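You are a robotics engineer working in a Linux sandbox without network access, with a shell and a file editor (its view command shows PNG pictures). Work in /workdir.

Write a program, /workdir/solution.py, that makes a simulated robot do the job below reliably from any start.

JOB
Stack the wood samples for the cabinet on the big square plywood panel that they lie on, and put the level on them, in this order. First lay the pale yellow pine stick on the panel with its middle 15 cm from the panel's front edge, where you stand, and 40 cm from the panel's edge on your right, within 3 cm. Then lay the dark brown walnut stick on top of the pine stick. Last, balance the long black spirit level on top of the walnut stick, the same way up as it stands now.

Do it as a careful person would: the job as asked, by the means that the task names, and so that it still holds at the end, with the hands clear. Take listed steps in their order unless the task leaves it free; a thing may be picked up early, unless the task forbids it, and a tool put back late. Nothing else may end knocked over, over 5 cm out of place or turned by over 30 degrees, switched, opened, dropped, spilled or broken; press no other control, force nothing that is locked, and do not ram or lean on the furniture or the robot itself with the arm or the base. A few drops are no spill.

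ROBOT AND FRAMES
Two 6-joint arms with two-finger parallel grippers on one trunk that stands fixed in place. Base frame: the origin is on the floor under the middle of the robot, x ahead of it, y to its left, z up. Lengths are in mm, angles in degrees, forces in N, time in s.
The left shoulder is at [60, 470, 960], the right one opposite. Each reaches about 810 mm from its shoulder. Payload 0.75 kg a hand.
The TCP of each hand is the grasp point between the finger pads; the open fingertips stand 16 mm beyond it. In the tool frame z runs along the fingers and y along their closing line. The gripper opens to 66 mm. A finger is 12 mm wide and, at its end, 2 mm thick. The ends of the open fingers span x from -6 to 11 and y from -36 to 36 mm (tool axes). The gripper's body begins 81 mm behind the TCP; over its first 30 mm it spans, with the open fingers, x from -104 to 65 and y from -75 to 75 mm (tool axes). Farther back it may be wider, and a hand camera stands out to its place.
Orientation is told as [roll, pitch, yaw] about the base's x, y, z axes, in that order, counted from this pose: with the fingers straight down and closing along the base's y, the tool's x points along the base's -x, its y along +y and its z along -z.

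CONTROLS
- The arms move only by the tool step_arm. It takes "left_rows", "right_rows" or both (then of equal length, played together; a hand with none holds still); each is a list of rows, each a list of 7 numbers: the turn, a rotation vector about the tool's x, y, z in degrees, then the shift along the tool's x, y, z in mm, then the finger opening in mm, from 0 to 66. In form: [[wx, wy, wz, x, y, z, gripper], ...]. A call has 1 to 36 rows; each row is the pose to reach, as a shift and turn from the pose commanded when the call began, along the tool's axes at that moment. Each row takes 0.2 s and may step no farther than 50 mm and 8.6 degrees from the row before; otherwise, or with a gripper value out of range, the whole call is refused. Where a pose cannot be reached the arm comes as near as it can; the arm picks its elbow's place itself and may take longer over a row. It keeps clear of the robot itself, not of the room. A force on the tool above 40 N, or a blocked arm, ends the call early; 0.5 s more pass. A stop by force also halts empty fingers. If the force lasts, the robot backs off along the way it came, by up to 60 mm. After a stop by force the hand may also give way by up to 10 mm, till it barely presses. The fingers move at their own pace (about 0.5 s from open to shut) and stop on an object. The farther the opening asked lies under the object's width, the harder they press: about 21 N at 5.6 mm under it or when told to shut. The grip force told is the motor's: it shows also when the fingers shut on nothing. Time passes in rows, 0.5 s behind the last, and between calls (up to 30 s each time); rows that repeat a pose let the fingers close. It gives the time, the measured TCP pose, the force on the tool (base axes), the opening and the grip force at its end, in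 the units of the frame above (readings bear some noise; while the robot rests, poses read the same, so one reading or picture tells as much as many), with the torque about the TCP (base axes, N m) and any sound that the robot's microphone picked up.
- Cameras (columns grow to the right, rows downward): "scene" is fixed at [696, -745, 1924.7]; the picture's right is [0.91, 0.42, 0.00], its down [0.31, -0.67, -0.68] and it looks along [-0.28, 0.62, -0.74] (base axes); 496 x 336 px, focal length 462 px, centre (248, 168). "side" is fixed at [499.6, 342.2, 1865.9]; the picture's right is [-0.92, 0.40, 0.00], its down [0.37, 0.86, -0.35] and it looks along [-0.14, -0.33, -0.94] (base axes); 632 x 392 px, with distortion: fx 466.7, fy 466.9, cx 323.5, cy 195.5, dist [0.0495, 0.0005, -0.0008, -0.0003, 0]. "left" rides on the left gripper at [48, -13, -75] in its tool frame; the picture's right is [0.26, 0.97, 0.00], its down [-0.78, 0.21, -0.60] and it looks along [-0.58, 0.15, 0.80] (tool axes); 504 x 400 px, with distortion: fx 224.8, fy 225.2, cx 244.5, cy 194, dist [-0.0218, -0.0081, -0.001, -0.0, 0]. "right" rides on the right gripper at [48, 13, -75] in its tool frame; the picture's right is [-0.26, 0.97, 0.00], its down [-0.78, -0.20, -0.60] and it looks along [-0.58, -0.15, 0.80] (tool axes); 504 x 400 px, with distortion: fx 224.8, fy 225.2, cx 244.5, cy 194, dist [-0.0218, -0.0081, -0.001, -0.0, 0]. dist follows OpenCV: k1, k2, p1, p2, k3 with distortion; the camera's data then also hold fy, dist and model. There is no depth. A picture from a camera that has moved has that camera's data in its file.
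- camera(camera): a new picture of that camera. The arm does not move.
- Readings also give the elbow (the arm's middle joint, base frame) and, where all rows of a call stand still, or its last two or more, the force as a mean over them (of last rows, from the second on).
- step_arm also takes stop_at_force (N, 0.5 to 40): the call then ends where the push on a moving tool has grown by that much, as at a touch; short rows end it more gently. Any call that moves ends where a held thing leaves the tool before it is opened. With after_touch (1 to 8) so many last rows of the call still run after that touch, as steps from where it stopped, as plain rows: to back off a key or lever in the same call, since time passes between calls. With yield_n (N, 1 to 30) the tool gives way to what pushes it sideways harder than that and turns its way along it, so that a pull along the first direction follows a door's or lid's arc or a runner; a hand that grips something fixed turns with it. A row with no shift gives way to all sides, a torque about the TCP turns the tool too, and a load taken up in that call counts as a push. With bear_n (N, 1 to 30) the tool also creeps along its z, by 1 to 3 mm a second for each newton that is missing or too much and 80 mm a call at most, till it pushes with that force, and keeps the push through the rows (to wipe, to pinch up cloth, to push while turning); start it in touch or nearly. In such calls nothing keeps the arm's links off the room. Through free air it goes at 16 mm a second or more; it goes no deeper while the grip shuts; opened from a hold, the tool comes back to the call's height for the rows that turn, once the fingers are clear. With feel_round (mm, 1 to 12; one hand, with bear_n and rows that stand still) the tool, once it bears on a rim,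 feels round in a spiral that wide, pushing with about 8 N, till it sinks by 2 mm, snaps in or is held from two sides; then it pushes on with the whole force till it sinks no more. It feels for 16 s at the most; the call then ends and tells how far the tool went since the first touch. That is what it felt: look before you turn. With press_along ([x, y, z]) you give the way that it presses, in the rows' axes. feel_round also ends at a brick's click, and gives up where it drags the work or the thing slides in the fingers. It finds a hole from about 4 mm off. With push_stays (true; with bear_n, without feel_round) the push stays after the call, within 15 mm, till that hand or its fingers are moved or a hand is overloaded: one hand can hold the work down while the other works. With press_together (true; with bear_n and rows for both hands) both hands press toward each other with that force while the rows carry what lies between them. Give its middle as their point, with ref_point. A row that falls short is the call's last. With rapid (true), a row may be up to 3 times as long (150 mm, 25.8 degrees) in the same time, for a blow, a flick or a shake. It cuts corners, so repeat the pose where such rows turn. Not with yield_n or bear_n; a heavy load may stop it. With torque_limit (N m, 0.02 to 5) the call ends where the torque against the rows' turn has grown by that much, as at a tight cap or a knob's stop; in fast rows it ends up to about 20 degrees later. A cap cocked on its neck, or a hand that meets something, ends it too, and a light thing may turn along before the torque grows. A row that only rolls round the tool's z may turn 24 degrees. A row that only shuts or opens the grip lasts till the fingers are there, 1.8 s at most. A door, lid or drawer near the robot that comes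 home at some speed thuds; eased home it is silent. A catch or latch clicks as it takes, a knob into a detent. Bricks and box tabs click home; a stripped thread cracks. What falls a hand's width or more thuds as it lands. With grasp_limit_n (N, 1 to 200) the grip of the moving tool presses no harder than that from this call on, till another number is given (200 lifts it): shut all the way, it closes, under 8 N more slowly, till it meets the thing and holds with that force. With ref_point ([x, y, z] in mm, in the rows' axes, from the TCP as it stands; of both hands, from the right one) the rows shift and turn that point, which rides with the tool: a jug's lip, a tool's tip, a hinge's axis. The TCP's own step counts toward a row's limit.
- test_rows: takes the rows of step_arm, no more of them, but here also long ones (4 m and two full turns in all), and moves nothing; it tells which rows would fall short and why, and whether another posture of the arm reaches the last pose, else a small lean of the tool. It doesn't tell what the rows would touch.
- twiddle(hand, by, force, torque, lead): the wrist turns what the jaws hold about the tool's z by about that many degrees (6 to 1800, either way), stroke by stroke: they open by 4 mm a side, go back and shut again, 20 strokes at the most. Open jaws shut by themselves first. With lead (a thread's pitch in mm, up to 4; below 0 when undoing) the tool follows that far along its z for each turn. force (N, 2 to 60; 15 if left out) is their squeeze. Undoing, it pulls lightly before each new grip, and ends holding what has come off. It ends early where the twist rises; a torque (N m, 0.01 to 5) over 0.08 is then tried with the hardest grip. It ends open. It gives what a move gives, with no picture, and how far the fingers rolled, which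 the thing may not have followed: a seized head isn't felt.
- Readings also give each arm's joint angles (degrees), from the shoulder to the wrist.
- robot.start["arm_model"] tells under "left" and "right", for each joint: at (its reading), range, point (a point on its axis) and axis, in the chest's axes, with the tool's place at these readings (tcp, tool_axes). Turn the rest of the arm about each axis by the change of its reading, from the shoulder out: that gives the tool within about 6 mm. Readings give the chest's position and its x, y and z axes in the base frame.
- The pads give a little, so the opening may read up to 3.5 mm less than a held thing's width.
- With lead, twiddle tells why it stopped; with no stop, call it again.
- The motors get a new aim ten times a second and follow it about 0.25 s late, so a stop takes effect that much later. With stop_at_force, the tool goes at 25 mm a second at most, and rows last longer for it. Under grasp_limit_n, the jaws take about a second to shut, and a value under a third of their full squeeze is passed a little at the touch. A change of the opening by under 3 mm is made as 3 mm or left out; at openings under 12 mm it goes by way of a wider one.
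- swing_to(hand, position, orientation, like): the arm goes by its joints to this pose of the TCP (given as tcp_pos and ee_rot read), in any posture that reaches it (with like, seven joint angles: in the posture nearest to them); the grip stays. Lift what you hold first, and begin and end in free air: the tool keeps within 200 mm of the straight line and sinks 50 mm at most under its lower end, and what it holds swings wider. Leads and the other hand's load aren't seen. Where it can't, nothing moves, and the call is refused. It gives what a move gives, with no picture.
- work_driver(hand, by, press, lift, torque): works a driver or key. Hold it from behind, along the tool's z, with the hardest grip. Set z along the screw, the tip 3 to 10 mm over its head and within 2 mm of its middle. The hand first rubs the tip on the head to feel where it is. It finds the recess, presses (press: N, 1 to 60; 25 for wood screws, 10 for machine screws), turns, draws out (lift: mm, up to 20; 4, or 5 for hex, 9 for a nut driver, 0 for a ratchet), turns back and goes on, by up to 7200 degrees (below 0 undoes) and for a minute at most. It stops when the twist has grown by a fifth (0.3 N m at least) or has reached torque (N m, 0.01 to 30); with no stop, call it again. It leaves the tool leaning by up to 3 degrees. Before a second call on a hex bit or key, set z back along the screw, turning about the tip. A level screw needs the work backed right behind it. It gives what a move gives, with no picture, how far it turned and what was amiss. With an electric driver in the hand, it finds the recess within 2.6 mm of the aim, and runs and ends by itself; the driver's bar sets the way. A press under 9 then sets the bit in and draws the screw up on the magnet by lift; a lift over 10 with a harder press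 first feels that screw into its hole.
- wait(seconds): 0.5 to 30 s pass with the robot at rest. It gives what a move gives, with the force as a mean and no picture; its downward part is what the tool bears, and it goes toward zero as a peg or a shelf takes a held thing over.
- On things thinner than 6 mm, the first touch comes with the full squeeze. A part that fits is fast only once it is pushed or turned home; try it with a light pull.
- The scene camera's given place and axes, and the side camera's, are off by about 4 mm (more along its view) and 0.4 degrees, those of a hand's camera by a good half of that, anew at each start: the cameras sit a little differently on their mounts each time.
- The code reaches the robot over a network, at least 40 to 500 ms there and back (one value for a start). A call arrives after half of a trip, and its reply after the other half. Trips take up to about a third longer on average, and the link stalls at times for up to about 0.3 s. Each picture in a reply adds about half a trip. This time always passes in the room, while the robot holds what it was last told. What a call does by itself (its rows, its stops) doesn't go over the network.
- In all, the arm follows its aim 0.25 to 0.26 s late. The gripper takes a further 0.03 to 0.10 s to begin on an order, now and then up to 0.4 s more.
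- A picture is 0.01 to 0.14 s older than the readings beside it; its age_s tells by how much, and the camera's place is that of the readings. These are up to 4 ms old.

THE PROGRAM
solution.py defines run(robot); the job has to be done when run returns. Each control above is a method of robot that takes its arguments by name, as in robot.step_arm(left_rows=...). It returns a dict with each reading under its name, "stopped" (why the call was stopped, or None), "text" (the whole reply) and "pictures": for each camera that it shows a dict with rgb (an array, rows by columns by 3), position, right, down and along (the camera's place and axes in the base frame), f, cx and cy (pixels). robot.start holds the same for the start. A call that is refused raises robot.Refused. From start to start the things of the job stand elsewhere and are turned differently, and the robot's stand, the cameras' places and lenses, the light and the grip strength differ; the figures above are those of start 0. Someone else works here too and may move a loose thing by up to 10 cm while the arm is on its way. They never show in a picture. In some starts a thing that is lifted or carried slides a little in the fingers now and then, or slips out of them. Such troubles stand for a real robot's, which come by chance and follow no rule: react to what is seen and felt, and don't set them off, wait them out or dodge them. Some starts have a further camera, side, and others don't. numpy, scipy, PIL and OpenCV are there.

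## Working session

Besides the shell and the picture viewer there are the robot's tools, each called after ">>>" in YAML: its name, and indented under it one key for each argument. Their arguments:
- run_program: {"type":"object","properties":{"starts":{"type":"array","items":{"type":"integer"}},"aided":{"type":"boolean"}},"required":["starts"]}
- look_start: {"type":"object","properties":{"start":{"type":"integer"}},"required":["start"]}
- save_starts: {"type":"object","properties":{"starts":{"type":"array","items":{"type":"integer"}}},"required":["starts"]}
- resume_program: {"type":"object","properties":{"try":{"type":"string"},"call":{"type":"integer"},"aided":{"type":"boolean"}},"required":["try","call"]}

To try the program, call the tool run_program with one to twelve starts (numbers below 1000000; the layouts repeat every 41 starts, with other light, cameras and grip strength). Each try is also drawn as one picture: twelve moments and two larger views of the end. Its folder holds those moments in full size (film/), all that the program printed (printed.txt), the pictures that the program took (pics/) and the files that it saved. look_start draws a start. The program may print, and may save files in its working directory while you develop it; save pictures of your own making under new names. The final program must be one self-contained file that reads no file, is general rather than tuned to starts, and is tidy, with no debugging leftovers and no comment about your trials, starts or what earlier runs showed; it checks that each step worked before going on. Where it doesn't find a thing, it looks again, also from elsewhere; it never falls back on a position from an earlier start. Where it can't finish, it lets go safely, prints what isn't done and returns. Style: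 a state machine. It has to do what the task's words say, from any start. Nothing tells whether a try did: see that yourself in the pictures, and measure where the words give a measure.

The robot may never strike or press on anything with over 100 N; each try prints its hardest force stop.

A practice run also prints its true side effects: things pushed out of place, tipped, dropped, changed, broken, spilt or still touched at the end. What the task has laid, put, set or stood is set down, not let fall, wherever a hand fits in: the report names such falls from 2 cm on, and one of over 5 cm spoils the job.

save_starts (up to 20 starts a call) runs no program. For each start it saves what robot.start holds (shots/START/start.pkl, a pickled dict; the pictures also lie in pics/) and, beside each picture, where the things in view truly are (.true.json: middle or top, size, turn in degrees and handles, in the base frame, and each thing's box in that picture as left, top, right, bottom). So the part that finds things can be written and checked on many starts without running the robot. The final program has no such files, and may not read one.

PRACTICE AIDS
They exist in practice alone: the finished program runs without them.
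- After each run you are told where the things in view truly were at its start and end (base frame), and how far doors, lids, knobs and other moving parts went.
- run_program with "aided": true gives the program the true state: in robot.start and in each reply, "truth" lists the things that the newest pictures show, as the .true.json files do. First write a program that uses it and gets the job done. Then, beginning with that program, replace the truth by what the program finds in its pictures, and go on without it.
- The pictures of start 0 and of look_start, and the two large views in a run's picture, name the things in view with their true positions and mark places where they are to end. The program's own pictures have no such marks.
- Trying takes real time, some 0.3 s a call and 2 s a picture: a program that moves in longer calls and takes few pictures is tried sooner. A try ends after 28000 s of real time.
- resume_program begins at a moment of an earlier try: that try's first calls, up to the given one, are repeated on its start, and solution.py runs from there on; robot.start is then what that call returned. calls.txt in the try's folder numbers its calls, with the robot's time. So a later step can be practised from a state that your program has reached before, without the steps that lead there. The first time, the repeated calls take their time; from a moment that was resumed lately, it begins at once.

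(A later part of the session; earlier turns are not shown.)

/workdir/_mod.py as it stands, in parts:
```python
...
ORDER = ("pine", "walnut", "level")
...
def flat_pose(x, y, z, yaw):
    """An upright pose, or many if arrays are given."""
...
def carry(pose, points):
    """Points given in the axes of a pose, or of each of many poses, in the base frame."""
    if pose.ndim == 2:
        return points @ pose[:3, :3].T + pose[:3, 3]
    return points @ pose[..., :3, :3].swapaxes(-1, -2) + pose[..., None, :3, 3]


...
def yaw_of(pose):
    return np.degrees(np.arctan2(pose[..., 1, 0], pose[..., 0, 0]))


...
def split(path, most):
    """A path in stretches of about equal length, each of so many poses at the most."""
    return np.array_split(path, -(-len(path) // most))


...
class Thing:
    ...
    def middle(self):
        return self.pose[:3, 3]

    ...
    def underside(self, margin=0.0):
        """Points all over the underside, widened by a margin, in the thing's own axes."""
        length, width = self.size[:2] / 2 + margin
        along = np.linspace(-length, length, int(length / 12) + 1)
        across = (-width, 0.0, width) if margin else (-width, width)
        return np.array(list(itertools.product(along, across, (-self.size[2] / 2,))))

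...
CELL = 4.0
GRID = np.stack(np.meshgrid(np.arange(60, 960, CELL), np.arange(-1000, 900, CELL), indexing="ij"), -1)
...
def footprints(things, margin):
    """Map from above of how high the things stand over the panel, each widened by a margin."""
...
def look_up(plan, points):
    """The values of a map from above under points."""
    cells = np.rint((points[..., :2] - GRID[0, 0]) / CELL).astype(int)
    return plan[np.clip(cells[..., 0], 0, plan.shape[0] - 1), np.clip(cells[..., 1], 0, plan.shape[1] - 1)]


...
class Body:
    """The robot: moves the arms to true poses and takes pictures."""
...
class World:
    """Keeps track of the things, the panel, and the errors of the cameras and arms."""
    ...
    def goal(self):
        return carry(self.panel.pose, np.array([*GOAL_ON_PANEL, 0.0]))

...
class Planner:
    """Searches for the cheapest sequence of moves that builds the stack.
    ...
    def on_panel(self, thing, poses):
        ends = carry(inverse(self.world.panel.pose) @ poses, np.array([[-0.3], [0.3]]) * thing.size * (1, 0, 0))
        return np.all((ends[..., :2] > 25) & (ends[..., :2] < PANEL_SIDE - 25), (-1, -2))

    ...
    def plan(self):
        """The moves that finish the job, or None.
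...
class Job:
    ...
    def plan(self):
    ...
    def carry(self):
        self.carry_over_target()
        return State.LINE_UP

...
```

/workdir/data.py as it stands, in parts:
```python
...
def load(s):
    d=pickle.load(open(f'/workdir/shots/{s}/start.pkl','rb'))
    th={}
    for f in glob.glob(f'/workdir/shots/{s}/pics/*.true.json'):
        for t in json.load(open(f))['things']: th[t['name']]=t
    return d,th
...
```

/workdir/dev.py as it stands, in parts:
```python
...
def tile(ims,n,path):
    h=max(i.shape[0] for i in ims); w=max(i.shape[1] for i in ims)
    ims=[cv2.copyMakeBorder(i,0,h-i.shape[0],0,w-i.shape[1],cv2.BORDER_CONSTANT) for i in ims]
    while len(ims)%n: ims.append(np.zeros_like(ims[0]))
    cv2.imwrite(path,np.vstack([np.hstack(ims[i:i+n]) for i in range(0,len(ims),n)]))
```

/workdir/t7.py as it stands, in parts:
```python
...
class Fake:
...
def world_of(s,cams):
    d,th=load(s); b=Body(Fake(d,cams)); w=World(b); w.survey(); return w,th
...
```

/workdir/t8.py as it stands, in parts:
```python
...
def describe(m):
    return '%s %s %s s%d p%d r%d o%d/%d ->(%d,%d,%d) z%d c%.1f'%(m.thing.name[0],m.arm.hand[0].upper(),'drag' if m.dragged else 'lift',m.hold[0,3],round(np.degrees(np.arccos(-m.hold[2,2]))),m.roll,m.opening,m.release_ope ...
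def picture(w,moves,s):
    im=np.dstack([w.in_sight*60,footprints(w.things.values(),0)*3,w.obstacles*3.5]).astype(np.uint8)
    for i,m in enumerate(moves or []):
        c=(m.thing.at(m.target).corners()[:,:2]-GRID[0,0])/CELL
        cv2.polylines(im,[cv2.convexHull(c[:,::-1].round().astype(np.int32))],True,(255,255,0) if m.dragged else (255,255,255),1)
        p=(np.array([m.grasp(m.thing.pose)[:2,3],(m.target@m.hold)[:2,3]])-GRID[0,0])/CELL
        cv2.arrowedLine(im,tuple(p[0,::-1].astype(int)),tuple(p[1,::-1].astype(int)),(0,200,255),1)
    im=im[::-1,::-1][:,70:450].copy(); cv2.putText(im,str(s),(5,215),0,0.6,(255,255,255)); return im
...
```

```bash
cd /workdir && export OMP_NUM_THREADS=1 && cat t8.py && cat > t17.py <<'EOF'
"""did anything move while no hand held it?"""
import sys,glob,pickle,numpy as np
for d in sorted(glob.glob(f'runs/{sys.argv[1]}*')):
    log=pickle.load(open(d+'/log.pkl','rb')); last={}; shut=False; touched=False; out=[]
    for i,(n,k,r) in enumerate(log):
        if n=='step_arm':
            rows=k.get('left_rows') or k['right_rows']; shut=rows[-1][6]==0
            if shut: last={a:b for a,b in last.items() if not any(x in a for x in ('pine','walnut','level'))}
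        for t in r.get('truth',[]):
            c=np.array(t['centre'])
            if t['name'] in last and np.linalg.norm(c-last[t['name']])>8: out.append((i,t['name'],last[t['name']],c))
            if not shut or not any(x in t['name'] for x in ('pine','walnut','level')): last[t['name']]=c
    if out: print(d,out)
EOF
for r in 010 011 012; do python t17.py $r; done
```

```text
import sys,time
from t7 import *
def describe(m):
    return '%s %s %s s%d p%d r%d o%d/%d ->(%d,%d,%d) z%d c%.1f'%(m.thing.name[0],m.arm.hand[0].upper(),'drag' if m.dragged else 'lift',m.hold[0,3],round(np.degrees(np.arccos(-m.hold[2,2]))),m.roll,m.opening,m.release_opening,*m.target[:2,3],yaw_of(m.target),max(0,m.travel_z-m.thing.middle[2]),m.cost)
def picture(w,moves,s):
    im=np.dstack([w.in_sight*60,footprints(w.things.values(),0)*3,w.obstacles*3.5]).astype(np.uint8)
    for i,m in enumerate(moves or []):
        c=(m.thing.at(m.target).corners()[:,:2]-GRID[0,0])/CELL
        cv2.polylines(im,[cv2.convexHull(c[:,::-1].round().astype(np.int32))],True,(255,255,0) if m.dragged else (255,255,255),1)
        p=(np.array([m.grasp(m.thing.pose)[:2,3],(m.target@m.hold)[:2,3]])-GRID[0,0])/CELL
        cv2.arrowedLine(im,tuple(p[0,::-1].astype(int)),tuple(p[1,::-1].astype(int)),(0,200,255),1)
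    im=im[::-1,::-1][:,70:450].copy(); cv2.putText(im,str(s),(5,215),0,0.6,(255,255,255)); return im
if __name__=='__main__':
    cams=sys.argv[1].split(','); ims=[]; holds={}
    for s in ([int(x) for x in sys.argv[2].split(',')] if len(sys.argv)>2 else STARTS):
        w,th=world_of(s,cams)
        if len(w.things)<3: print(s,'lost'); continue
        t0=time.time(); P=Planner(w); P.holds=holds; moves=P.plan()
        print(s,'%.1fs'%(time.time()-t0),' | '.join(describe(m) for m in moves) if moves else None,flush=True)
        ims.append(picture(w,moves,s))
    tile(ims,5,'v/a.png')
runs/010_start0 [(86, 'wide maple board', array([797., 420., 939.]), array([814., 430., 952.])), (87, 'wide maple board', array([814., 430., 952.]), array([797., 420., 939.])), (87, 'wide maple board', array([797., 420., 939.]), array([814., 430., 952.])), (88, 'wide maple board', array([814., 430., 952.]), array([797., 420., 939.])), (88, 'wide maple board', array([797., 420., 939.]), array([814., 430., 952.])), (89, 'wide maple board', array([814., 430., 952.]), array([797., 420., 939.])), (89, 'wide maple board', array([797., 420., 939.]), array([814., 430., 952.])), (90, 'wide maple board', array([814., 430., 952.]), array([797., 420., 939.])), (90, 'wide maple board', array([797., 420., 939.]), array([814., 430., 952.])), (91, 'wide maple board', array([814., 430., 952.]), array([797., 420., 939.])), (91, 'wide maple board', array([797., 420., 939.]), array([814., 430., 952.])), (92, 'wide maple board', array([814., 430., 952.]), array([797., 420., 939.])), (92, 'wide maple board', array([797., 420., 939.]), array([814., 430., 952.])), (93, 'wide maple board', array([814., 430., 952.]), array([797., 420., 939.])), (93, 'wide maple board', array([797., 420., 939.]), array([814., 430., 952.])),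 (94, 'wide maple board', array([814., 430., 952.]), array([797., 420., 939.])), (94, 'wide maple board', array([797., 420., 939.]), array([814., 430., 952.])), (95, 'wide maple board', array([814., 430., 952.]), array([797., 420., 939.])), (95, 'wide maple board', array([797., 420., 939.]), array([814., 430., 952.])), (96, 'wide maple board', array([814., 430., 952.]), array([797., 420., 939.])), (96, 'wide maple board', array([797., 420., 939.]), array([814., 430., 952.])), (97, 'wide maple board', array([814., 430., 952.]), array([797., 420., 939.])), (97, 'wide maple board', array([797., 420., 939.]), array([814., 430., 952.])), (98, 'wide maple board', array([814., 430., 952.]), array([797., 420., 939.])), (98, 'wide maple board', array([797., 420., 939.]), array([814., 430., 952.])), (99, 'wide maple board', array([814., 430., 952.]), array([797., 420., 939.])), (99, 'wide maple board', array([797., 420., 939.]), array([814., 430., 952.])), (100, 'wide maple board', array([814., 430., 952.]), array([797., 420., 939.])), (100, 'wide maple board', array([797., 420., 939.]), array([814., 430., 952.])), (101, 'wide maple board', array([814., 430., 952.]), array([797., 420., 939.])), (101, 'wide maple board', array([797., 420., 939.]), array([814., 430., 952.])), (102, 'wide maple board', array([814., 430., 952.]), array([797., 420., 939.])), (102, 'wide maple board', array([797., 420., 939.]), array([814., 430., 952.])), (103, 'wide maple board', array([814., 430., 952.]), array([797., 420., 939.])), (103, 'wide maple board', array([797., 420., 939.]), array([814., 430., 952.])), (104, 'wide maple board', array([814., 430., 952.]), array([797., 420., 939.])), (104, 'wide maple board', array([797., 420., 939.]), array([814., 430., 952.])), (105, 'wide maple board', array([814.,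 430., 952.]), array([797., 420., 939.])), (105, 'wide maple board', array([797., 420., 939.]), array([814., 430., 952.])), (106, 'wide maple board', array([814., 430., 952.]), array([797., 420., 939.])), (106, 'wide maple board', array([797., 420., 939.]), array([814., 430., 952.])), (107, 'wide maple board', array([814., 430., 952.]), array([797., 420., 939.])), (107, 'wide maple board', array([797., 420., 939.]), array([814., 430., 952.])), (108, 'wide maple board', array([814., 430., 952.]), array([797., 420., 939.])), (108, 'wide maple board', array([797., 420., 939.]), array([814., 430., 952.])), (109, 'wide maple board', array([814., 430., 952.]), array([797., 420., 939.])), (109, 'wide maple board', array([797., 420., 939.]), array([814., 430., 952.])), (110, 'wide maple board', array([814., 430., 952.]), array([797., 420., 939.])), (110, 'wide maple board', array([797., 420., 939.]), array([814., 430., 952.])), (114, 'wide maple board', array([814., 430., 952.]), array([797., 420., 939.])), (114, 'wide maple board', array([797., 420., 939.]), array([814., 430., 952.])), (115, 'wide maple board', array([814., 430., 952.]), array([797., 420., 939.])), (115, 'wide maple board', array([797., 420., 939.]), array([814., 430., 952.])), (116, 'wide maple board', array([814., 430., 952.]), array([797., 420., 939.])), (116, 'wide maple board', array([797., 420., 939.]), array([814., 430., 952.])), (117, 'wide maple board', array([814., 430., 952.]), array([797., 420., 939.])), (117, 'wide maple board', array([797., 420., 939.]), array([814., 430., 952.])), (118, 'wide maple board', array([814., 430., 952.]), array([797., 420., 939.])), (118, 'wide maple board', array([797., 420., 939.]), array([814., 430., 952.])), (119, 'wide maple board', array([814., 430., 952.]), array([797.,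 420., 939.])), (119, 'wide maple board', array([797., 420., 939.]), array([814., 430., 952.])), (120, 'wide maple board', array([814., 430., 952.]), array([797., 420., 939.])), (120, 'wide maple board', array([797., 420., 939.]), array([814., 430., 952.])), (121, 'wide maple board', array([814., 430., 952.]), array([797., 420., 939.])), (121, 'wide maple board', array([797., 420., 939.]), array([814., 430., 952.])), (122, 'wide maple board', array([814., 430., 952.]), array([797., 420., 939.])), (122, 'wide maple board', array([797., 420., 939.]), array([814., 430., 952.])), (123, 'wide maple board', array([814., 430., 952.]), array([797., 420., 939.])), (123, 'wide maple board', array([797., 420., 939.]), array([814., 430., 952.])), (124, 'wide maple board', array([814., 430., 952.]), array([797., 420., 939.])), (124, 'wide maple board', array([797., 420., 939.]), array([814., 430., 952.])), (125, 'wide maple board', array([814., 430., 952.]), array([797., 420., 939.])), (125, 'wide maple board', array([797., 420., 939.]), array([814., 430., 952.])), (126, 'wide maple board', array([814., 430., 952.]), array([797., 420., 939.])), (126, 'wide maple board', array([797., 420., 939.]), array([814., 430., 952.])), (127, 'wide maple board', array([814., 430., 952.]), array([797., 420., 939.])), (127, 'wide maple board', array([797., 420., 939.]), array([814., 430., 952.])), (128, 'wide maple board', array([814., 430., 952.]), array([797., 420., 939.])), (128, 'wide maple board', array([797., 420., 939.]), array([814., 430., 952.])), (129, 'wide maple board', array([814., 430., 952.]), array([797., 420., 939.])), (129, 'wide maple board', array([797., 420., 939.]), array([814., 430., 952.])), (130, 'wide maple board', array([814., 430., 952.]), array([797., 420., 939.])), (130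, 'wide maple board', array([797., 420., 939.]), array([814., 430., 952.])), (131, 'wide maple board', array([814., 430., 952.]), array([797., 420., 939.])), (131, 'wide maple board', array([797., 420., 939.]), array([814., 430., 952.])), (132, 'wide maple board', array([814., 430., 952.]), array([797., 420., 939.])), (132, 'wide maple board', array([797., 420., 939.]), array([814., 430., 952.])), (133, 'wide maple board', array([814., 430., 952.]), array([797., 420., 939.])), (133, 'wide maple board', array([797., 420., 939.]), array([814., 430., 952.])), (134, 'wide maple board', array([814., 430., 952.]), array([797., 420., 939.])), (134, 'wide maple board', array([797., 420., 939.]), array([814., 430., 952.]))]
runs/010_start2 [(34, 'wide maple board', array([847., 270., 939.]), array([864., 280., 952.])), (35, 'wide maple board', array([864., 280., 952.]), array([847., 270., 939.])), (35, 'wide maple board', array([847., 270., 939.]), array([864., 280., 952.])), (36, 'wide maple board', array([864., 280., 952.]), array([847., 270., 939.])), (36, 'wide maple board', array([847., 270., 939.]), array([864., 280., 952.])), (37, 'wide maple board', array([864., 280., 952.]), array([847., 270., 939.])), (37, 'wide maple board', array([847., 270., 939.]), array([864., 280., 952.])), (38, 'wide maple board', array([864., 280., 952.]), array([847., 270., 939.])), (38, 'wide maple board', array([847., 270., 939.]), array([864., 280., 952.])), (39, 'wide maple board', array([864., 280., 952.]), array([847., 270., 939.])), (39, 'wide maple board', array([847., 270., 939.]), array([864., 280., 952.])), (40, 'wide maple board', array([864., 280., 952.]), array([847., 270., 939.])), (40, 'wide maple board', array([847., 270., 939.]), array([864., 280., 952.])), (41, 'wide maple board',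 array([864., 280., 952.]), array([847., 270., 939.])), (41, 'wide maple board', array([847., 270., 939.]), array([864., 280., 952.])), (42, 'wide maple board', array([864., 280., 952.]), array([847., 270., 939.])), (42, 'wide maple board', array([847., 270., 939.]), array([864., 280., 952.])), (43, 'wide maple board', array([864., 280., 952.]), array([847., 270., 939.])), (43, 'wide maple board', array([847., 270., 939.]), array([864., 280., 952.])), (44, 'wide maple board', array([864., 280., 952.]), array([847., 270., 939.])), (44, 'wide maple board', array([847., 270., 939.]), array([864., 280., 952.])), (45, 'wide maple board', array([864., 280., 952.]), array([847., 270., 939.])), (45, 'wide maple board', array([847., 270., 939.]), array([864., 280., 952.])), (46, 'wide maple board', array([864., 280., 952.]), array([847., 270., 939.])), (46, 'wide maple board', array([847., 270., 939.]), array([864., 280., 952.])), (47, 'wide maple board', array([864., 280., 952.]), array([847., 270., 939.])), (47, 'wide maple board', array([847., 270., 939.]), array([864., 280., 952.])), (48, 'wide maple board', array([864., 280., 952.]), array([847., 270., 939.])), (48, 'wide maple board', array([847., 270., 939.]), array([864., 280., 952.])), (49, 'wide maple board', array([864., 280., 952.]), array([847., 270., 939.])), (49, 'wide maple board', array([847., 270., 939.]), array([864., 280., 952.])), (50, 'wide maple board', array([864., 280., 952.]), array([847., 270., 939.])), (50, 'wide maple board', array([847., 270., 939.]), array([864., 280., 952.])), (51, 'wide maple board', array([864., 280., 952.]), array([847., 270., 939.])), (51, 'wide maple board', array([847., 270., 939.]), array([864., 280., 952.])), (52, 'wide maple board', array([864., 280., 952.]), array([847.,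 270., 939.]))]
runs/010_start4 [(133, 'wide maple board', array([797., 370., 939.]), array([814., 380., 952.])), (134, 'wide maple board', array([814., 380., 952.]), array([797., 370., 939.])), (134, 'wide maple board', array([797., 370., 939.]), array([814., 380., 952.])), (135, 'wide maple board', array([814., 380., 952.]), array([797., 370., 939.])), (135, 'wide maple board', array([797., 370., 939.]), array([814., 380., 952.])), (136, 'wide maple board', array([814., 380., 952.]), array([797., 370., 939.])), (136, 'wide maple board', array([797., 370., 939.]), array([814., 380., 952.])), (137, 'wide maple board', array([814., 380., 952.]), array([797., 370., 939.])), (137, 'wide maple board', array([797., 370., 939.]), array([814., 380., 952.])), (138, 'wide maple board', array([814., 380., 952.]), array([797., 370., 939.])), (138, 'wide maple board', array([797., 370., 939.]), array([814., 380., 952.])), (139, 'wide maple board', array([814., 380., 952.]), array([797., 370., 939.])), (139, 'wide maple board', array([797., 370., 939.]), array([814., 380., 952.])), (140, 'wide maple board', array([814., 380., 952.]), array([797., 370., 939.])), (140, 'wide maple board', array([797., 370., 939.]), array([814., 380., 952.])), (141, 'wide maple board', array([814., 380., 952.]), array([797., 370., 939.])), (141, 'wide maple board', array([797., 370., 939.]), array([814., 380., 952.])), (142, 'wide maple board', array([814., 380., 952.]), array([797., 370., 939.])), (142, 'wide maple board', array([797., 370., 939.]), array([814., 380., 952.])), (143, 'wide maple board', array([814., 380., 952.]), array([797., 370., 939.])), (143, 'wide maple board', array([797., 370., 939.]), array([814., 380., 952.])), (144, 'wide maple board', array([814., 380., 952.]), array([797., 370.,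 939.])), (144, 'wide maple board', array([797., 370., 939.]), array([814., 380., 952.])), (145, 'wide maple board', array([814., 380., 952.]), array([797., 370., 939.])), (145, 'wide maple board', array([797., 370., 939.]), array([814., 380., 952.])), (146, 'wide maple board', array([814., 380., 952.]), array([797., 370., 939.])), (146, 'wide maple board', array([797., 370., 939.]), array([814., 380., 952.])), (147, 'wide maple board', array([814., 380., 952.]), array([797., 370., 939.])), (147, 'wide maple board', array([797., 370., 939.]), array([814., 380., 952.])), (148, 'wide maple board', array([814., 380., 952.]), array([797., 370., 939.])), (148, 'wide maple board', array([797., 370., 939.]), array([814., 380., 952.])), (149, 'wide maple board', array([814., 380., 952.]), array([797., 370., 939.])), (149, 'wide maple board', array([797., 370., 939.]), array([814., 380., 952.])), (150, 'wide maple board', array([814., 380., 952.]), array([797., 370., 939.])), (150, 'wide maple board', array([797., 370., 939.]), array([814., 380., 952.])), (151, 'wide maple board', array([814., 380., 952.]), array([797., 370., 939.])), (151, 'wide maple board', array([797., 370., 939.]), array([814., 380., 952.])), (152, 'wide maple board', array([814., 380., 952.]), array([797., 370., 939.])), (152, 'wide maple board', array([797., 370., 939.]), array([814., 380., 952.])), (153, 'wide maple board', array([814., 380., 952.]), array([797., 370., 939.])), (153, 'wide maple board', array([797., 370., 939.]), array([814., 380., 952.])), (154, 'wide maple board', array([814., 380., 952.]), array([797., 370., 939.])), (154, 'wide maple board', array([797., 370., 939.]), array([814., 380., 952.])), (155, 'wide maple board', array([814., 380., 952.]), array([797., 370., 939.])), (155, 'wide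 maple board', array([797., 370., 939.]), array([814., 380., 952.])), (156, 'wide maple board', array([814., 380., 952.]), array([797., 370., 939.]))]
< truncated lines 25-36 >
...109, 'wide maple board', array([814., 380., 952.]), array([797., 370., 939.])), (109, 'wide maple board', array([797., 370., 939.]), array([814., 380., 952.])), (110, 'wide maple board', array([814., 380., 952.]), array([797., 370., 939.])), (110, 'wide maple board', array([797., 370., 939.]), array([814., 380., 952.])), (111, 'wide maple board', array([814., 380., 952.]), array([797., 370., 939.])), (111, 'wide maple board', array([797., 370., 939.]), array([814., 380., 952.])), (112, 'wide maple board', array([814., 380., 952.]), array([797., 370., 939.])), (112, 'wide maple board', array([797., 370., 939.]), array([814., 380., 952.])), (113, 'wide maple board', array([814., 380., 952.]), array([797., 370., 939.])), (113, 'wide maple board', array([797., 370., 939.]), array([814., 380., 952.])), (114, 'wide maple board', array([814., 380., 952.]), array([797., 370., 939.])), (114, 'wide maple board', array([797., 370., 939.]), array([814., 380., 952.])), (115, 'wide maple board', array([814., 380., 952.]), array([797., 370., 939.])), (115, 'wide maple board', array([797., 370., 939.]), array([814., 380., 952.])), (116, 'wide maple board', array([814., 380., 952.]), array([797., 370., 939.])), (116, 'wide maple board', array([797., 370., 939.]), array([814., 380., 952.])), (117, 'wide maple board', array([814., 380., 952.]), array([797., 370., 939.])), (117, 'wide maple board', array([797., 370., 939.]), array([814., 380., 952.])), (118, 'wide maple board', array([814., 380., 952.]), array([797., 370., 939.])), (118, 'wide maple board', array([797., 370., 939.]), array([814., 380., 952.])), (123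, 'wide maple board', array([814., 380., 952.]), array([797., 370., 939.])), (123, 'wide maple board', array([797., 370., 939.]), array([814., 380., 952.])), (124, 'wide maple board', array([814., 380., 952.]), array([797., 370., 939.])), (124, 'wide maple board', array([797., 370., 939.]), array([814., 380., 952.])), (125, 'wide maple board', array([814., 380., 952.]), array([797., 370., 939.])), (125, 'wide maple board', array([797., 370., 939.]), array([814., 380., 952.])), (126, 'wide maple board', array([814., 380., 952.]), array([797., 370., 939.])), (126, 'wide maple board', array([797., 370., 939.]), array([814., 380., 952.])), (127, 'wide maple board', array([814., 380., 952.]), array([797., 370., 939.])), (127, 'wide maple board', array([797., 370., 939.]), array([814., 380., 952.])), (128, 'wide maple board', array([814., 380., 952.]), array([797., 370., 939.])), (128, 'wide maple board', array([797., 370., 939.]), array([814., 380., 952.])), (129, 'wide maple board', array([814., 380., 952.]), array([797., 370., 939.])), (129, 'wide maple board', array([797., 370., 939.]), array([814., 380., 952.])), (130, 'wide maple board', array([814., 380., 952.]), array([797., 370., 939.])), (130, 'wide maple board', array([797., 370., 939.]), array([814., 380., 952.])), (131, 'wide maple board', array([814., 380., 952.]), array([797., 370., 939.])), (131, 'wide maple board', array([797., 370., 939.]), array([814., 380., 952.])), (132, 'wide maple board', array([814., 380., 952.]), array([797., 370., 939.])), (132, 'wide maple board', array([797., 370., 939.]), array([814., 380., 952.])), (133, 'wide maple board', array([814., 380., 952.]), array([797., 370., 939.])), (133, 'wide maple board', array([797., 370., 939.]), array([814., 380., 952.])), (134, 'wide maple board',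 array([814., 380., 952.]), array([797., 370., 939.])), (134, 'wide maple board', array([797., 370., 939.]), array([814., 380., 952.])), (135, 'wide maple board', array([814., 380., 952.]), array([797., 370., 939.])), (135, 'wide maple board', array([797., 370., 939.]), array([814., 380., 952.])), (136, 'wide maple board', array([814., 380., 952.]), array([797., 370., 939.])), (136, 'wide maple board', array([797., 370., 939.]), array([814., 380., 952.])), (137, 'wide maple board', array([814., 380., 952.]), array([797., 370., 939.])), (137, 'wide maple board', array([797., 370., 939.]), array([814., 380., 952.]))]
runs/012_start28 [(125, 'wide maple board', array([847., 370., 939.]), array([864., 380., 952.])), (126, 'wide maple board', array([864., 380., 952.]), array([847., 370., 939.])), (126, 'wide maple board', array([847., 370., 939.]), array([864., 380., 952.])), (127, 'wide maple board', array([864., 380., 952.]), array([847., 370., 939.])), (127, 'wide maple board', array([847., 370., 939.]), array([864., 380., 952.])), (128, 'wide maple board', array([864., 380., 952.]), array([847., 370., 939.])), (128, 'wide maple board', array([847., 370., 939.]), array([864., 380., 952.])), (129, 'wide maple board', array([864., 380., 952.]), array([847., 370., 939.])), (129, 'wide maple board', array([847., 370., 939.]), array([864., 380., 952.])), (130, 'wide maple board', array([864., 380., 952.]), array([847., 370., 939.])), (130, 'wide maple board', array([847., 370., 939.]), array([864., 380., 952.])), (131, 'wide maple board', array([864., 380., 952.]), array([847., 370., 939.])), (131, 'wide maple board', array([847., 370., 939.]), array([864., 380., 952.])), (132, 'wide maple board', array([864., 380., 952.]), array([847., 370., 939.])), (132, 'wide maple board',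 array([847., 370., 939.]), array([864., 380., 952.])), (133, 'wide maple board', array([864., 380., 952.]), array([847., 370., 939.])), (133, 'wide maple board', array([847., 370., 939.]), array([864., 380., 952.])), (134, 'wide maple board', array([864., 380., 952.]), array([847., 370., 939.])), (134, 'wide maple board', array([847., 370., 939.]), array([864., 380., 952.])), (135, 'wide maple board', array([864., 380., 952.]), array([847., 370., 939.])), (135, 'wide maple board', array([847., 370., 939.]), array([864., 380., 952.])), (136, 'wide maple board', array([864., 380., 952.]), array([847., 370., 939.])), (136, 'wide maple board', array([847., 370., 939.]), array([864., 380., 952.])), (137, 'wide maple board', array([864., 380., 952.]), array([847., 370., 939.])), (137, 'wide maple board', array([847., 370., 939.]), array([864., 380., 952.])), (138, 'wide maple board', array([864., 380., 952.]), array([847., 370., 939.])), (138, 'wide maple board', array([847., 370., 939.]), array([864., 380., 952.])), (139, 'wide maple board', array([864., 380., 952.]), array([847., 370., 939.])), (139, 'wide maple board', array([847., 370., 939.]), array([864., 380., 952.])), (140, 'wide maple board', array([864., 380., 952.]), array([847., 370., 939.])), (140, 'wide maple board', array([847., 370., 939.]), array([864., 380., 952.])), (141, 'wide maple board', array([864., 380., 952.]), array([847., 370., 939.])), (141, 'wide maple board', array([847., 370., 939.]), array([864., 380., 952.])), (142, 'wide maple board', array([864., 380., 952.]), array([847., 370., 939.])), (142, 'wide maple board', array([847., 370., 939.]), array([864., 380., 952.])), (143, 'wide maple board', array([864., 380., 952.]), array([847., 370., 939.])), (143, 'wide maple board', array([847., 370.,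 939.]), array([864., 380., 952.])), (144, 'wide maple board', array([864., 380., 952.]), array([847., 370., 939.])), (144, 'wide maple board', array([847., 370., 939.]), array([864., 380., 952.])), (145, 'wide maple board', array([864., 380., 952.]), array([847., 370., 939.])), (145, 'wide maple board', array([847., 370., 939.]), array([864., 380., 952.])), (146, 'wide maple board', array([864., 380., 952.]), array([847., 370., 939.])), (146, 'wide maple board', array([847., 370., 939.]), array([864., 380., 952.])), (147, 'wide maple board', array([864., 380., 952.]), array([847., 370., 939.])), (147, 'wide maple board', array([847., 370., 939.]), array([864., 380., 952.])), (148, 'wide maple board', array([864., 380., 952.]), array([847., 370., 939.])), (148, 'wide maple board', array([847., 370., 939.]), array([864., 380., 952.])), (149, 'wide maple board', array([864., 380., 952.]), array([847., 370., 939.])), (149, 'wide maple board', array([847., 370., 939.]), array([864., 380., 952.])), (150, 'wide maple board', array([864., 380., 952.]), array([847., 370., 939.])), (150, 'wide maple board', array([847., 370., 939.]), array([864., 380., 952.])), (151, 'wide maple board', array([864., 380., 952.]), array([847., 370., 939.])), (151, 'wide maple board', array([847., 370., 939.]), array([864., 380., 952.])), (152, 'wide maple board', array([864., 380., 952.]), array([847., 370., 939.])), (152, 'wide maple board', array([847., 370., 939.]), array([864., 380., 952.])), (153, 'wide maple board', array([864., 380., 952.]), array([847., 370., 939.])), (153, 'wide maple board', array([847., 370., 939.]), array([864., 380., 952.])), (154, 'wide maple board', array([864., 380., 952.]), array([847., 370., 939.])), (154, 'wide maple board', array([847., 370., 939.]), array([864.,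 380., 952.])), (155, 'wide maple board', array([864., 380., 952.]), array([847., 370., 939.])), (155, 'wide maple board', array([847., 370., 939.]), array([864., 380., 952.])), (156, 'wide maple board', array([864., 380., 952.]), array([847., 370., 939.])), (156, 'wide maple board', array([847., 370., 939.]), array([864., 380., 952.])), (157, 'wide maple board', array([864., 380., 952.]), array([847., 370., 939.])), (157, 'wide maple board', array([847., 370., 939.]), array([864., 380., 952.])), (158, 'wide maple board', array([864., 380., 952.]), array([847., 370., 939.])), (158, 'wide maple board', array([847., 370., 939.]), array([864., 380., 952.])), (159, 'wide maple board', array([864., 380., 952.]), array([847., 370., 939.])), (159, 'wide maple board', array([847., 370., 939.]), array([864., 380., 952.])), (160, 'wide maple board', array([864., 380., 952.]), array([847., 370., 939.])), (160, 'wide maple board', array([847., 370., 939.]), array([864., 380., 952.])), (161, 'wide maple board', array([864., 380., 952.]), array([847., 370., 939.])), (166, 'wide maple board', array([847., 370., 939.]), array([864., 380., 952.])), (167, 'wide maple board', array([864., 380., 952.]), array([847., 370., 939.])), (167, 'wide maple board', array([847., 370., 939.]), array([864., 380., 952.])), (168, 'wide maple board', array([864., 380., 952.]), array([847., 370., 939.])), (168, 'wide maple board', array([847., 370., 939.]), array([864., 380., 952.])), (169, 'wide maple board', array([864., 380., 952.]), array([847., 370., 939.])), (169, 'wide maple board', array([847., 370., 939.]), array([864., 380., 952.])), (170, 'wide maple board', array([864., 380., 952.]), array([847., 370., 939.])), (170, 'wide maple board', array([847., 370., 939.]), array([864., 380., 952.])), (171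, 'wide maple board', array([864., 380., 952.]), array([847., 370., 939.])), (171, 'wide maple board', array([847., 370., 939.]), array([864., 380., 952.])), (172, 'wide maple board', array([864., 380., 952.]), array([847., 370., 939.])), (172, 'wide maple board', array([847., 370., 939.]), array([864., 380., 952.])), (173, 'wide maple board', array([864., 380., 952.]), array([847., 370., 939.])), (173, 'wide maple board', array([847., 370., 939.]), array([864., 380., 952.])), (174, 'wide maple board', array([864., 380., 952.]), array([847., 370., 939.])), (174, 'wide maple board', array([847., 370., 939.]), array([864., 380., 952.])), (175, 'wide maple board', array([864., 380., 952.]), array([847., 370., 939.])), (175, 'wide maple board', array([847., 370., 939.]), array([864., 380., 952.])), (176, 'wide maple board', array([864., 380., 952.]), array([847., 370., 939.])), (176, 'wide maple board', array([847., 370., 939.]), array([864., 380., 952.])), (177, 'wide maple board', array([864., 380., 952.]), array([847., 370., 939.])), (177, 'wide maple board', array([847., 370., 939.]), array([864., 380., 952.])), (178, 'wide maple board', array([864., 380., 952.]), array([847., 370., 939.])), (178, 'wide maple board', array([847., 370., 939.]), array([864., 380., 952.])), (179, 'wide maple board', array([864., 380., 952.]), array([847., 370., 939.])), (179, 'wide maple board', array([847., 370., 939.]), array([864., 380., 952.])), (180, 'wide maple board', array([864., 380., 952.]), array([847., 370., 939.])), (180, 'wide maple board', array([847., 370., 939.]), array([864., 380., 952.]))]
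runs/012_start29 [(35, 'wide maple board', array([847., 320., 939.]), array([864., 330., 952.])), (36, 'wide maple board', array([864., 330., 952.]), array([847., 320., 939.])), (36, 'wide maple board', array([847., 320., 939.]), array([864., 330., 952.])), (37, 'wide maple board', array([864., 330., 952.]), array([847., 320., 939.])), (37, 'wide maple board', array([847., 320., 939.]), array([864., 330., 952.])), (38, 'wide maple board', array([864., 330., 952.]), array([847., 320., 939.])), (38, 'wide maple board', array([847., 320., 939.]), array([864., 330., 952.])), (39, 'wide maple board', array([864., 330., 952.]), array([847., 320., 939.])), (39, 'wide maple board', array([847., 320., 939.]), array([864., 330., 952.])), (40, 'wide maple board', array([864., 330., 952.]), array([847., 320., 939.])), (40, 'wide maple board', array([847., 320., 939.]), array([864., 330., 952.])), (41, 'wide maple board', array([864., 330., 952.]), array([847., 320., 939.])), (41, 'wide maple board', array([847., 320., 939.]), array([864., 330., 952.])), (42, 'wide maple board', array([864., 330., 952.]), array([847., 320., 939.])), (42, 'wide maple board', array([847., 320., 939.]), array([864., 330., 952.])), (43, 'wide maple board', array([864., 330., 952.]), array([847., 320., 939.])), (43, 'wide maple board', array([847., 320., 939.]), array([864., 330., 952.])), (44, 'wide maple board', array([864., 330., 952.]), array([847., 320., 939.])), (44, 'wide maple board', array([847., 320., 939.]), array([864., 330., 952.])), (45, 'wide maple board', array([864., 330., 952.]), array([847., 320., 939.])), (45, 'wide maple board', array([847., 320., 939.]), array([864., 330., 952.])), (46, 'wide maple board', array([864., 330., 952.]), array([847., 320., 939.])), (46, 'wide maple board',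 array([847., 320., 939.]), array([864., 330., 952.])), (47, 'wide maple board', array([864., 330., 952.]), array([847., 320., 939.])), (47, 'wide maple board', array([847., 320., 939.]), array([864., 330., 952.])), (48, 'wide maple board', array([864., 330., 952.]), array([847., 320., 939.])), (48, 'wide maple board', array([847., 320., 939.]), array([864., 330., 952.])), (49, 'wide maple board', array([864., 330., 952.]), array([847., 320., 939.]))]
```

```bash
cd /workdir && sed -i "s/            c=np.array(t\['centre'\])/            if 'board' in t['name']: continue\n            c=np.array(t['centre'])/; s/print(d,out)/print(d,str(out[:3])[:300])/" t17.py && for r in 010 011 012; do python t17.py $r; done | head -20; cat t7.py | head -30
```

```text
runs/010_start5 [(82, 'pine offcut', array([399., -36., 959.]), array([406., -36., 955.])), (82, 'walnut offcut', array([395., -42., 997.]), array([410., -43., 993.]))]
import sys,time
from dev import *
np.set_printoptions(precision=1,suppress=True,linewidth=200)
class Fake:
    def __init__(s,d,cams): s.start=dict(d); s.start['pictures']={k:v for k,v in d['pictures'].items() if k in cams or k in HANDS}
    def camera(s,camera): return s.start
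def world_of(s,cams):
    d,th=load(s); b=Body(Fake(d,cams)); w=World(b); w.survey(); return w,th
if __name__=='__main__':
    cams=sys.argv[1].split(','); ims=[]
    for s in STARTS:
        t0=time.time(); w,th=world_of(s,cams); T=truth_things(th)
        g=carry(T['panel'].pose,np.array([150,400,0.])); 
        print(s,'%.1fs'%(time.time()-t0),'corner',w.corner_seen,'goal',(w.goal-g)[:2],{n:((t.middle-T[n].middle)[:2].round().tolist(),round(float(wrap(yaw_of(t.pose)-yaw_of(T[n].pose),180)),1)) for n,t in w.things.items() if n in T},'LOST' if len(w.things)<3 else '')
        im=np.dstack([w.in_sight*70,footprints(w.things.values(),0)*4,w.obstacles*3.5]).astype(np.uint8)[::-1,::-1].copy()
        P=T['panel'].pose@make_pose([762.5-564,762.5-9,0]); c=(P[:2,3]-GRID[0,0])/CELL
        cv2.rectangle(im,(int(474-c[1]-9),int(224-c[0]-4)),(int(474-c[1]+9),int(224-c[0]+4)),(255,255,255),1)
        cv2.putText(im,str(s),(5,215),0,0.6,(255,255,255)); ims.append(im[:,50:430])
    tile(ims,5,'v/a.png')
```

```bash
cd /workdir && export OMP_NUM_THREADS=1 && cat > t18.py <<'EOF'
"""plans for layouts with one thing moved by up to 10 cm"""
from t8 import *
from multiprocessing import Pool
HOLDS={}
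def one(a):
    s,seed=a; cv2.setNumThreads(1); rng=np.random.default_rng(1000*seed+s)
    w,th=world_of(s,['scene','side']); name=ORDER[(s+seed)%3]; t=w.things[name]; P=Planner(w); P.holds=HOLDS
    others=np.maximum(w.obstacles,footprints([x for x in w.things.values() if x is not t],12))
    for _ in range(200):
        a=rng.uniform(0,6.283); d=rng.uniform(50,100)
        pose=flat_pose(t.middle[0]+d*np.cos(a),t.middle[1]+d*np.sin(a),t.middle[2],yaw_of(t.pose)+rng.uniform(-25,25))
        if not look_up(others,carry(pose,t.underside(2))).any() and P.on_panel(t,pose): break
    else: return f'{s} no spot'
    old=t.middle.copy(); t.pose=pose
    t0=time.time(); moves=P.plan()
    if not moves: pickle.dump((w.things,w.panel,w.obstacles,w.in_sight),open(f'v/noplan_{s}_{seed}.pkl','wb'))
    return f'{s} {seed} {name} {old[:2]}->{t.middle[:2]} {yaw_of(pose):.0f} {time.time()-t0:.0f}s '+(f'{len(moves)} moves' if moves else 'NONE')
if __name__=='__main__':
    import pickle
    with Pool(2) as p:
        for r in p.imap(one,[(s,k) for k in map(int,sys.argv[1].split(',')) for s in STARTS]): print(r,flush=True)
EOF
sed -i '1a import pickle' t18.py; timeout 570 python t18.py 0,1 > v/pert.txt; cat v/pert.txt
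```

```text
0 0 pine [398.6 196.3]->[357.2 148.2] -21 2s 4 moves
1 0 walnut [ 378.5 -170.1]->[ 411.5 -232.3] 58 2s 3 moves
2 0 level [620.3 -91.3]->[687.3 -47.6] 93 2s 5 moves
3 0 pine [416.9  84.7]->[369.3  57.7] -4 2s 4 moves
4 0 walnut [364.6 -64.5]->[435.4 -90.9] 79 1s 4 moves
5 0 level [546.3 -21.8]->[ 576.9 -106.8] 91 1s 4 moves
6 0 pine [525.6 192.7]->[460.3 176.7] -6 15s 6 moves
7 0 walnut [ 503.5 -197.4]->[ 513.6 -133.2] 34 2s 6 moves
8 0 level [683.3 178.4]->[705.7  87.6] 71 28s NONE
9 0 pine [366.  148.5]->[410.1 101.7] 5 1s 4 moves
10 0 walnut [ 341.6 -217.1]->[ 399.7 -233.6] 71 1s 4 moves
11 0 level [588.7 -35.9]->[640.5  18.3] 100 2s 5 moves
12 0 pine [375.9 138.7]->[404.9 199.6] -14 2s 4 moves
13 0 walnut [ 528.2 -111.9]->[ 589.5 -181.5] 158 5s 4 moves
14 0 level [583.  -13.1]->[616.1 -72.6] 111 2s 5 moves
15 0 pine [501.5 104. ]->[577.  125.8] -18 4s 5 moves
16 0 walnut [ 493.9 -233.9]->[ 447.  -167.8] -17 56s NONE
17 0 level [ 651.4 -155.8]->[ 684.  -203.8] 97 1s 4 moves
18 0 pine [504.  260.8]->[589.5 309.8] 3 2s 4 moves
19 0 walnut [ 508.4 -213.2]->[ 423.9 -167. ] 76 1s 5 moves
20 0 level [608.2   4.4]->[594.5  76.1] 72 3s 5 moves
21 0 pine [494.6 249.3]->[563.7 292.6] 24 1s 3 moves
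22 0 walnut [391.8 -72.3]->[351.8 -27.7] 125 2s 4 moves
23 0 level [ 697.9 -114.7]->[ 669.5 -191.7] 81 1s 6 moves
24 0 pine [466.6  89.8]->[432.7 151.3] 4 16s 6 moves
25 0 walnut [ 371.5 -188.9]->[ 398.2 -146.5] -10 3s 4 moves
26 0 level [ 532.  -480.1]->[ 511.  -568.3] 94 1s 3 moves
27 0 pine [389.5  68.4]->[368.3   6.3] -18 1s 4 moves
28 0 walnut [472.  -62.1]->[ 486.5 -127. ] 33 1s 4 moves
29 0 level [474.  -39.7]->[468.6  16.5] 154 5s 5 moves
0 1 walnut [366.8 -27.2]->[388.9  46. ] -10 1s 5 moves
1 1 level [ 519.4 -125.2]->[ 480.8 -158.2] 83 1s 4 moves
2 1 pine [546.4 207.2]->[595.5 217.2] 15 2s 5 moves
3 1 walnut [ 394.  -248.6]->[ 417.9 -190.5] 120 2s 4 moves
4 1 level [559.5 -80.2]->[616.  -79.9] 77 3s 5 moves
5 1 pine [420.6 110.8]->[361.5  40.7] 23 2s 4 moves
6 1 walnut [ 486.4 -253.3]->[ 444.8 -184.9] 154 17s 6 moves
7 1 level [ 671.5 -151.2]->[ 753.4 -111.9] 95 2s NONE
8 1 pine [491.4 145.4]->[536.4 224.1] -15 1s 5 moves
9 1 walnut [ 389.1 -166.4]->[371.3 -76.9] 149 1s 5 moves
10 1 level [575.6   6.2]->[509.7  48.3] 81 1s 4 moves
11 1 pine [331.5 156.9]->[379.5 184.1] -5 1s 5 moves
12 1 walnut [ 484.9 -176.9]->[454.1 -93.4] 51 5s 5 moves
13 1 level [482.6  30.7]->[538.5   2.1] -9 39s NONE
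14 1 pine [355.5 129.1]->[431.  125.6] -13 2s 5 moves
15 1 walnut [ 592.4 -257. ]->[ 635.4 -228.6] 76 2s 5 moves
16 1 level [580.  -26.6]->[589.9  44.8] 137 26s 5 moves
17 1 pine [392.9  37.1]->[472.3  -7.7] 23 1s 4 moves
18 1 walnut [354.  -84.2]->[ 384.1 -154.5] 128 1s 3 moves
19 1 level [623.4  73.3]->[637.9 141.6] 79 2s 5 moves
20 1 pine [453.5 253.4]->[397.  222.9] -21 2s 5 moves
21 1 walnut [ 412.1 -256.6]->[ 374.1 -218.2] 105 3s 4 moves
22 1 level [589.8  81.8]->[606.3  14.8] 86 1s 4 moves
23 1 pine [478.1 111.1]->[427.7 192. ] 20 2s 6 moves
24 1 walnut [ 582.3 -268.2]->[ 554.7 -211.7] 19 54s NONE
25 1 level [580.5 -58. ]->[ 615.7 -131.4] 82 2s 4 moves
26 1 pine [ 315.4 -149.1]->[ 392.  -131.7] -0 2s 3 moves
27 1 walnut [ 330.9 -172.9]->[ 407.8 -159.2] 106 1s 5 moves
28 1 level [637.5 -15. ]->[665.5 -78.4] 95 2s 5 moves
29 1 pine [508.8 156.2]->[556.1  78.3] -23 2s 5 moves
```

```bash
cd /workdir && export OMP_NUM_THREADS=1 && cat > t19.py <<'EOF'
from t8 import *
import pickle,glob
def load_case(f):
    s=int(f.split('_')[1]); d,th=load(s); w=World(Body(Fake(d,['scene','side'])))
    w.things,w.panel,w.obstacles,w.in_sight=pickle.load(open(f,'rb')); return w
if __name__=='__main__':
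    ims=[]
    for f in sorted(glob.glob('v/noplan_*.pkl')):
        w=load_case(f); moves=None
        if 'plan' in sys.argv:
            t0=time.time(); moves=Planner(w).plan(); print(f,'%.0fs'%(time.time()-t0),' | '.join(describe(m) for m in moves) if moves else None,flush=True)
        im=picture(w,moves,f[9:-4]); c=(w.goal[:2]-GRID[0,0])/CELL; cv2.circle(im,(int(474-c[1]-70),int(224-c[0])),3,(255,255,255))
        for a in w.body.arms.values(): c=(a.shoulder[:2]-GRID[0,0])/CELL; cv2.circle(im,(int(474-c[1]-70),int(224-c[0])),int(560/CELL),(128,128,128))
        ims.append(cv2.resize(im,None,fx=1.5,fy=1.5))
        print(f,{n:(t.middle[:2],round(float(yaw_of(t.pose)))) for n,t in w.things.items()},w.goal)
    tile(ims,3,'v/a.png')
EOF
python t19.py
```

```text
v/noplan_13_1.pkl {'level': (array([538.5,   2.1]), -9), 'walnut': (array([ 528.2, -111.9]), 143), 'pine': (array([512.5,  96.8]), 0)} [450.4  11.  931.9]
v/noplan_16_0.pkl {'level': (array([580. , -26.6]), 145), 'walnut': (array([ 447. , -167.8]), -17), 'pine': (array([578.4, 218.1]), 0)} [509.5 -31.3 932.1]
v/noplan_24_1.pkl {'level': (array([511.2, -68.2]), 156), 'walnut': (array([ 554.7, -211.7]), 19), 'pine': (array([466.6,  89.8]), 0)} [460.4 -83.5 932. ]
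v/noplan_7_1.pkl {'level': (array([ 753.4, -111.9]), 95), 'walnut': (array([ 503.5, -197.4]), 16), 'pine': (array([452.3,  71.7]), 0)} [ 511.4 -138.   932. ]
v/noplan_8_0.pkl {'level': (array([705.7,  87.6]), 71), 'walnut': (array([ 457.3, -105.3]), 148), 'pine': (array([491.4, 145.4]), -1)} [502.1  72.7 932.1]
```

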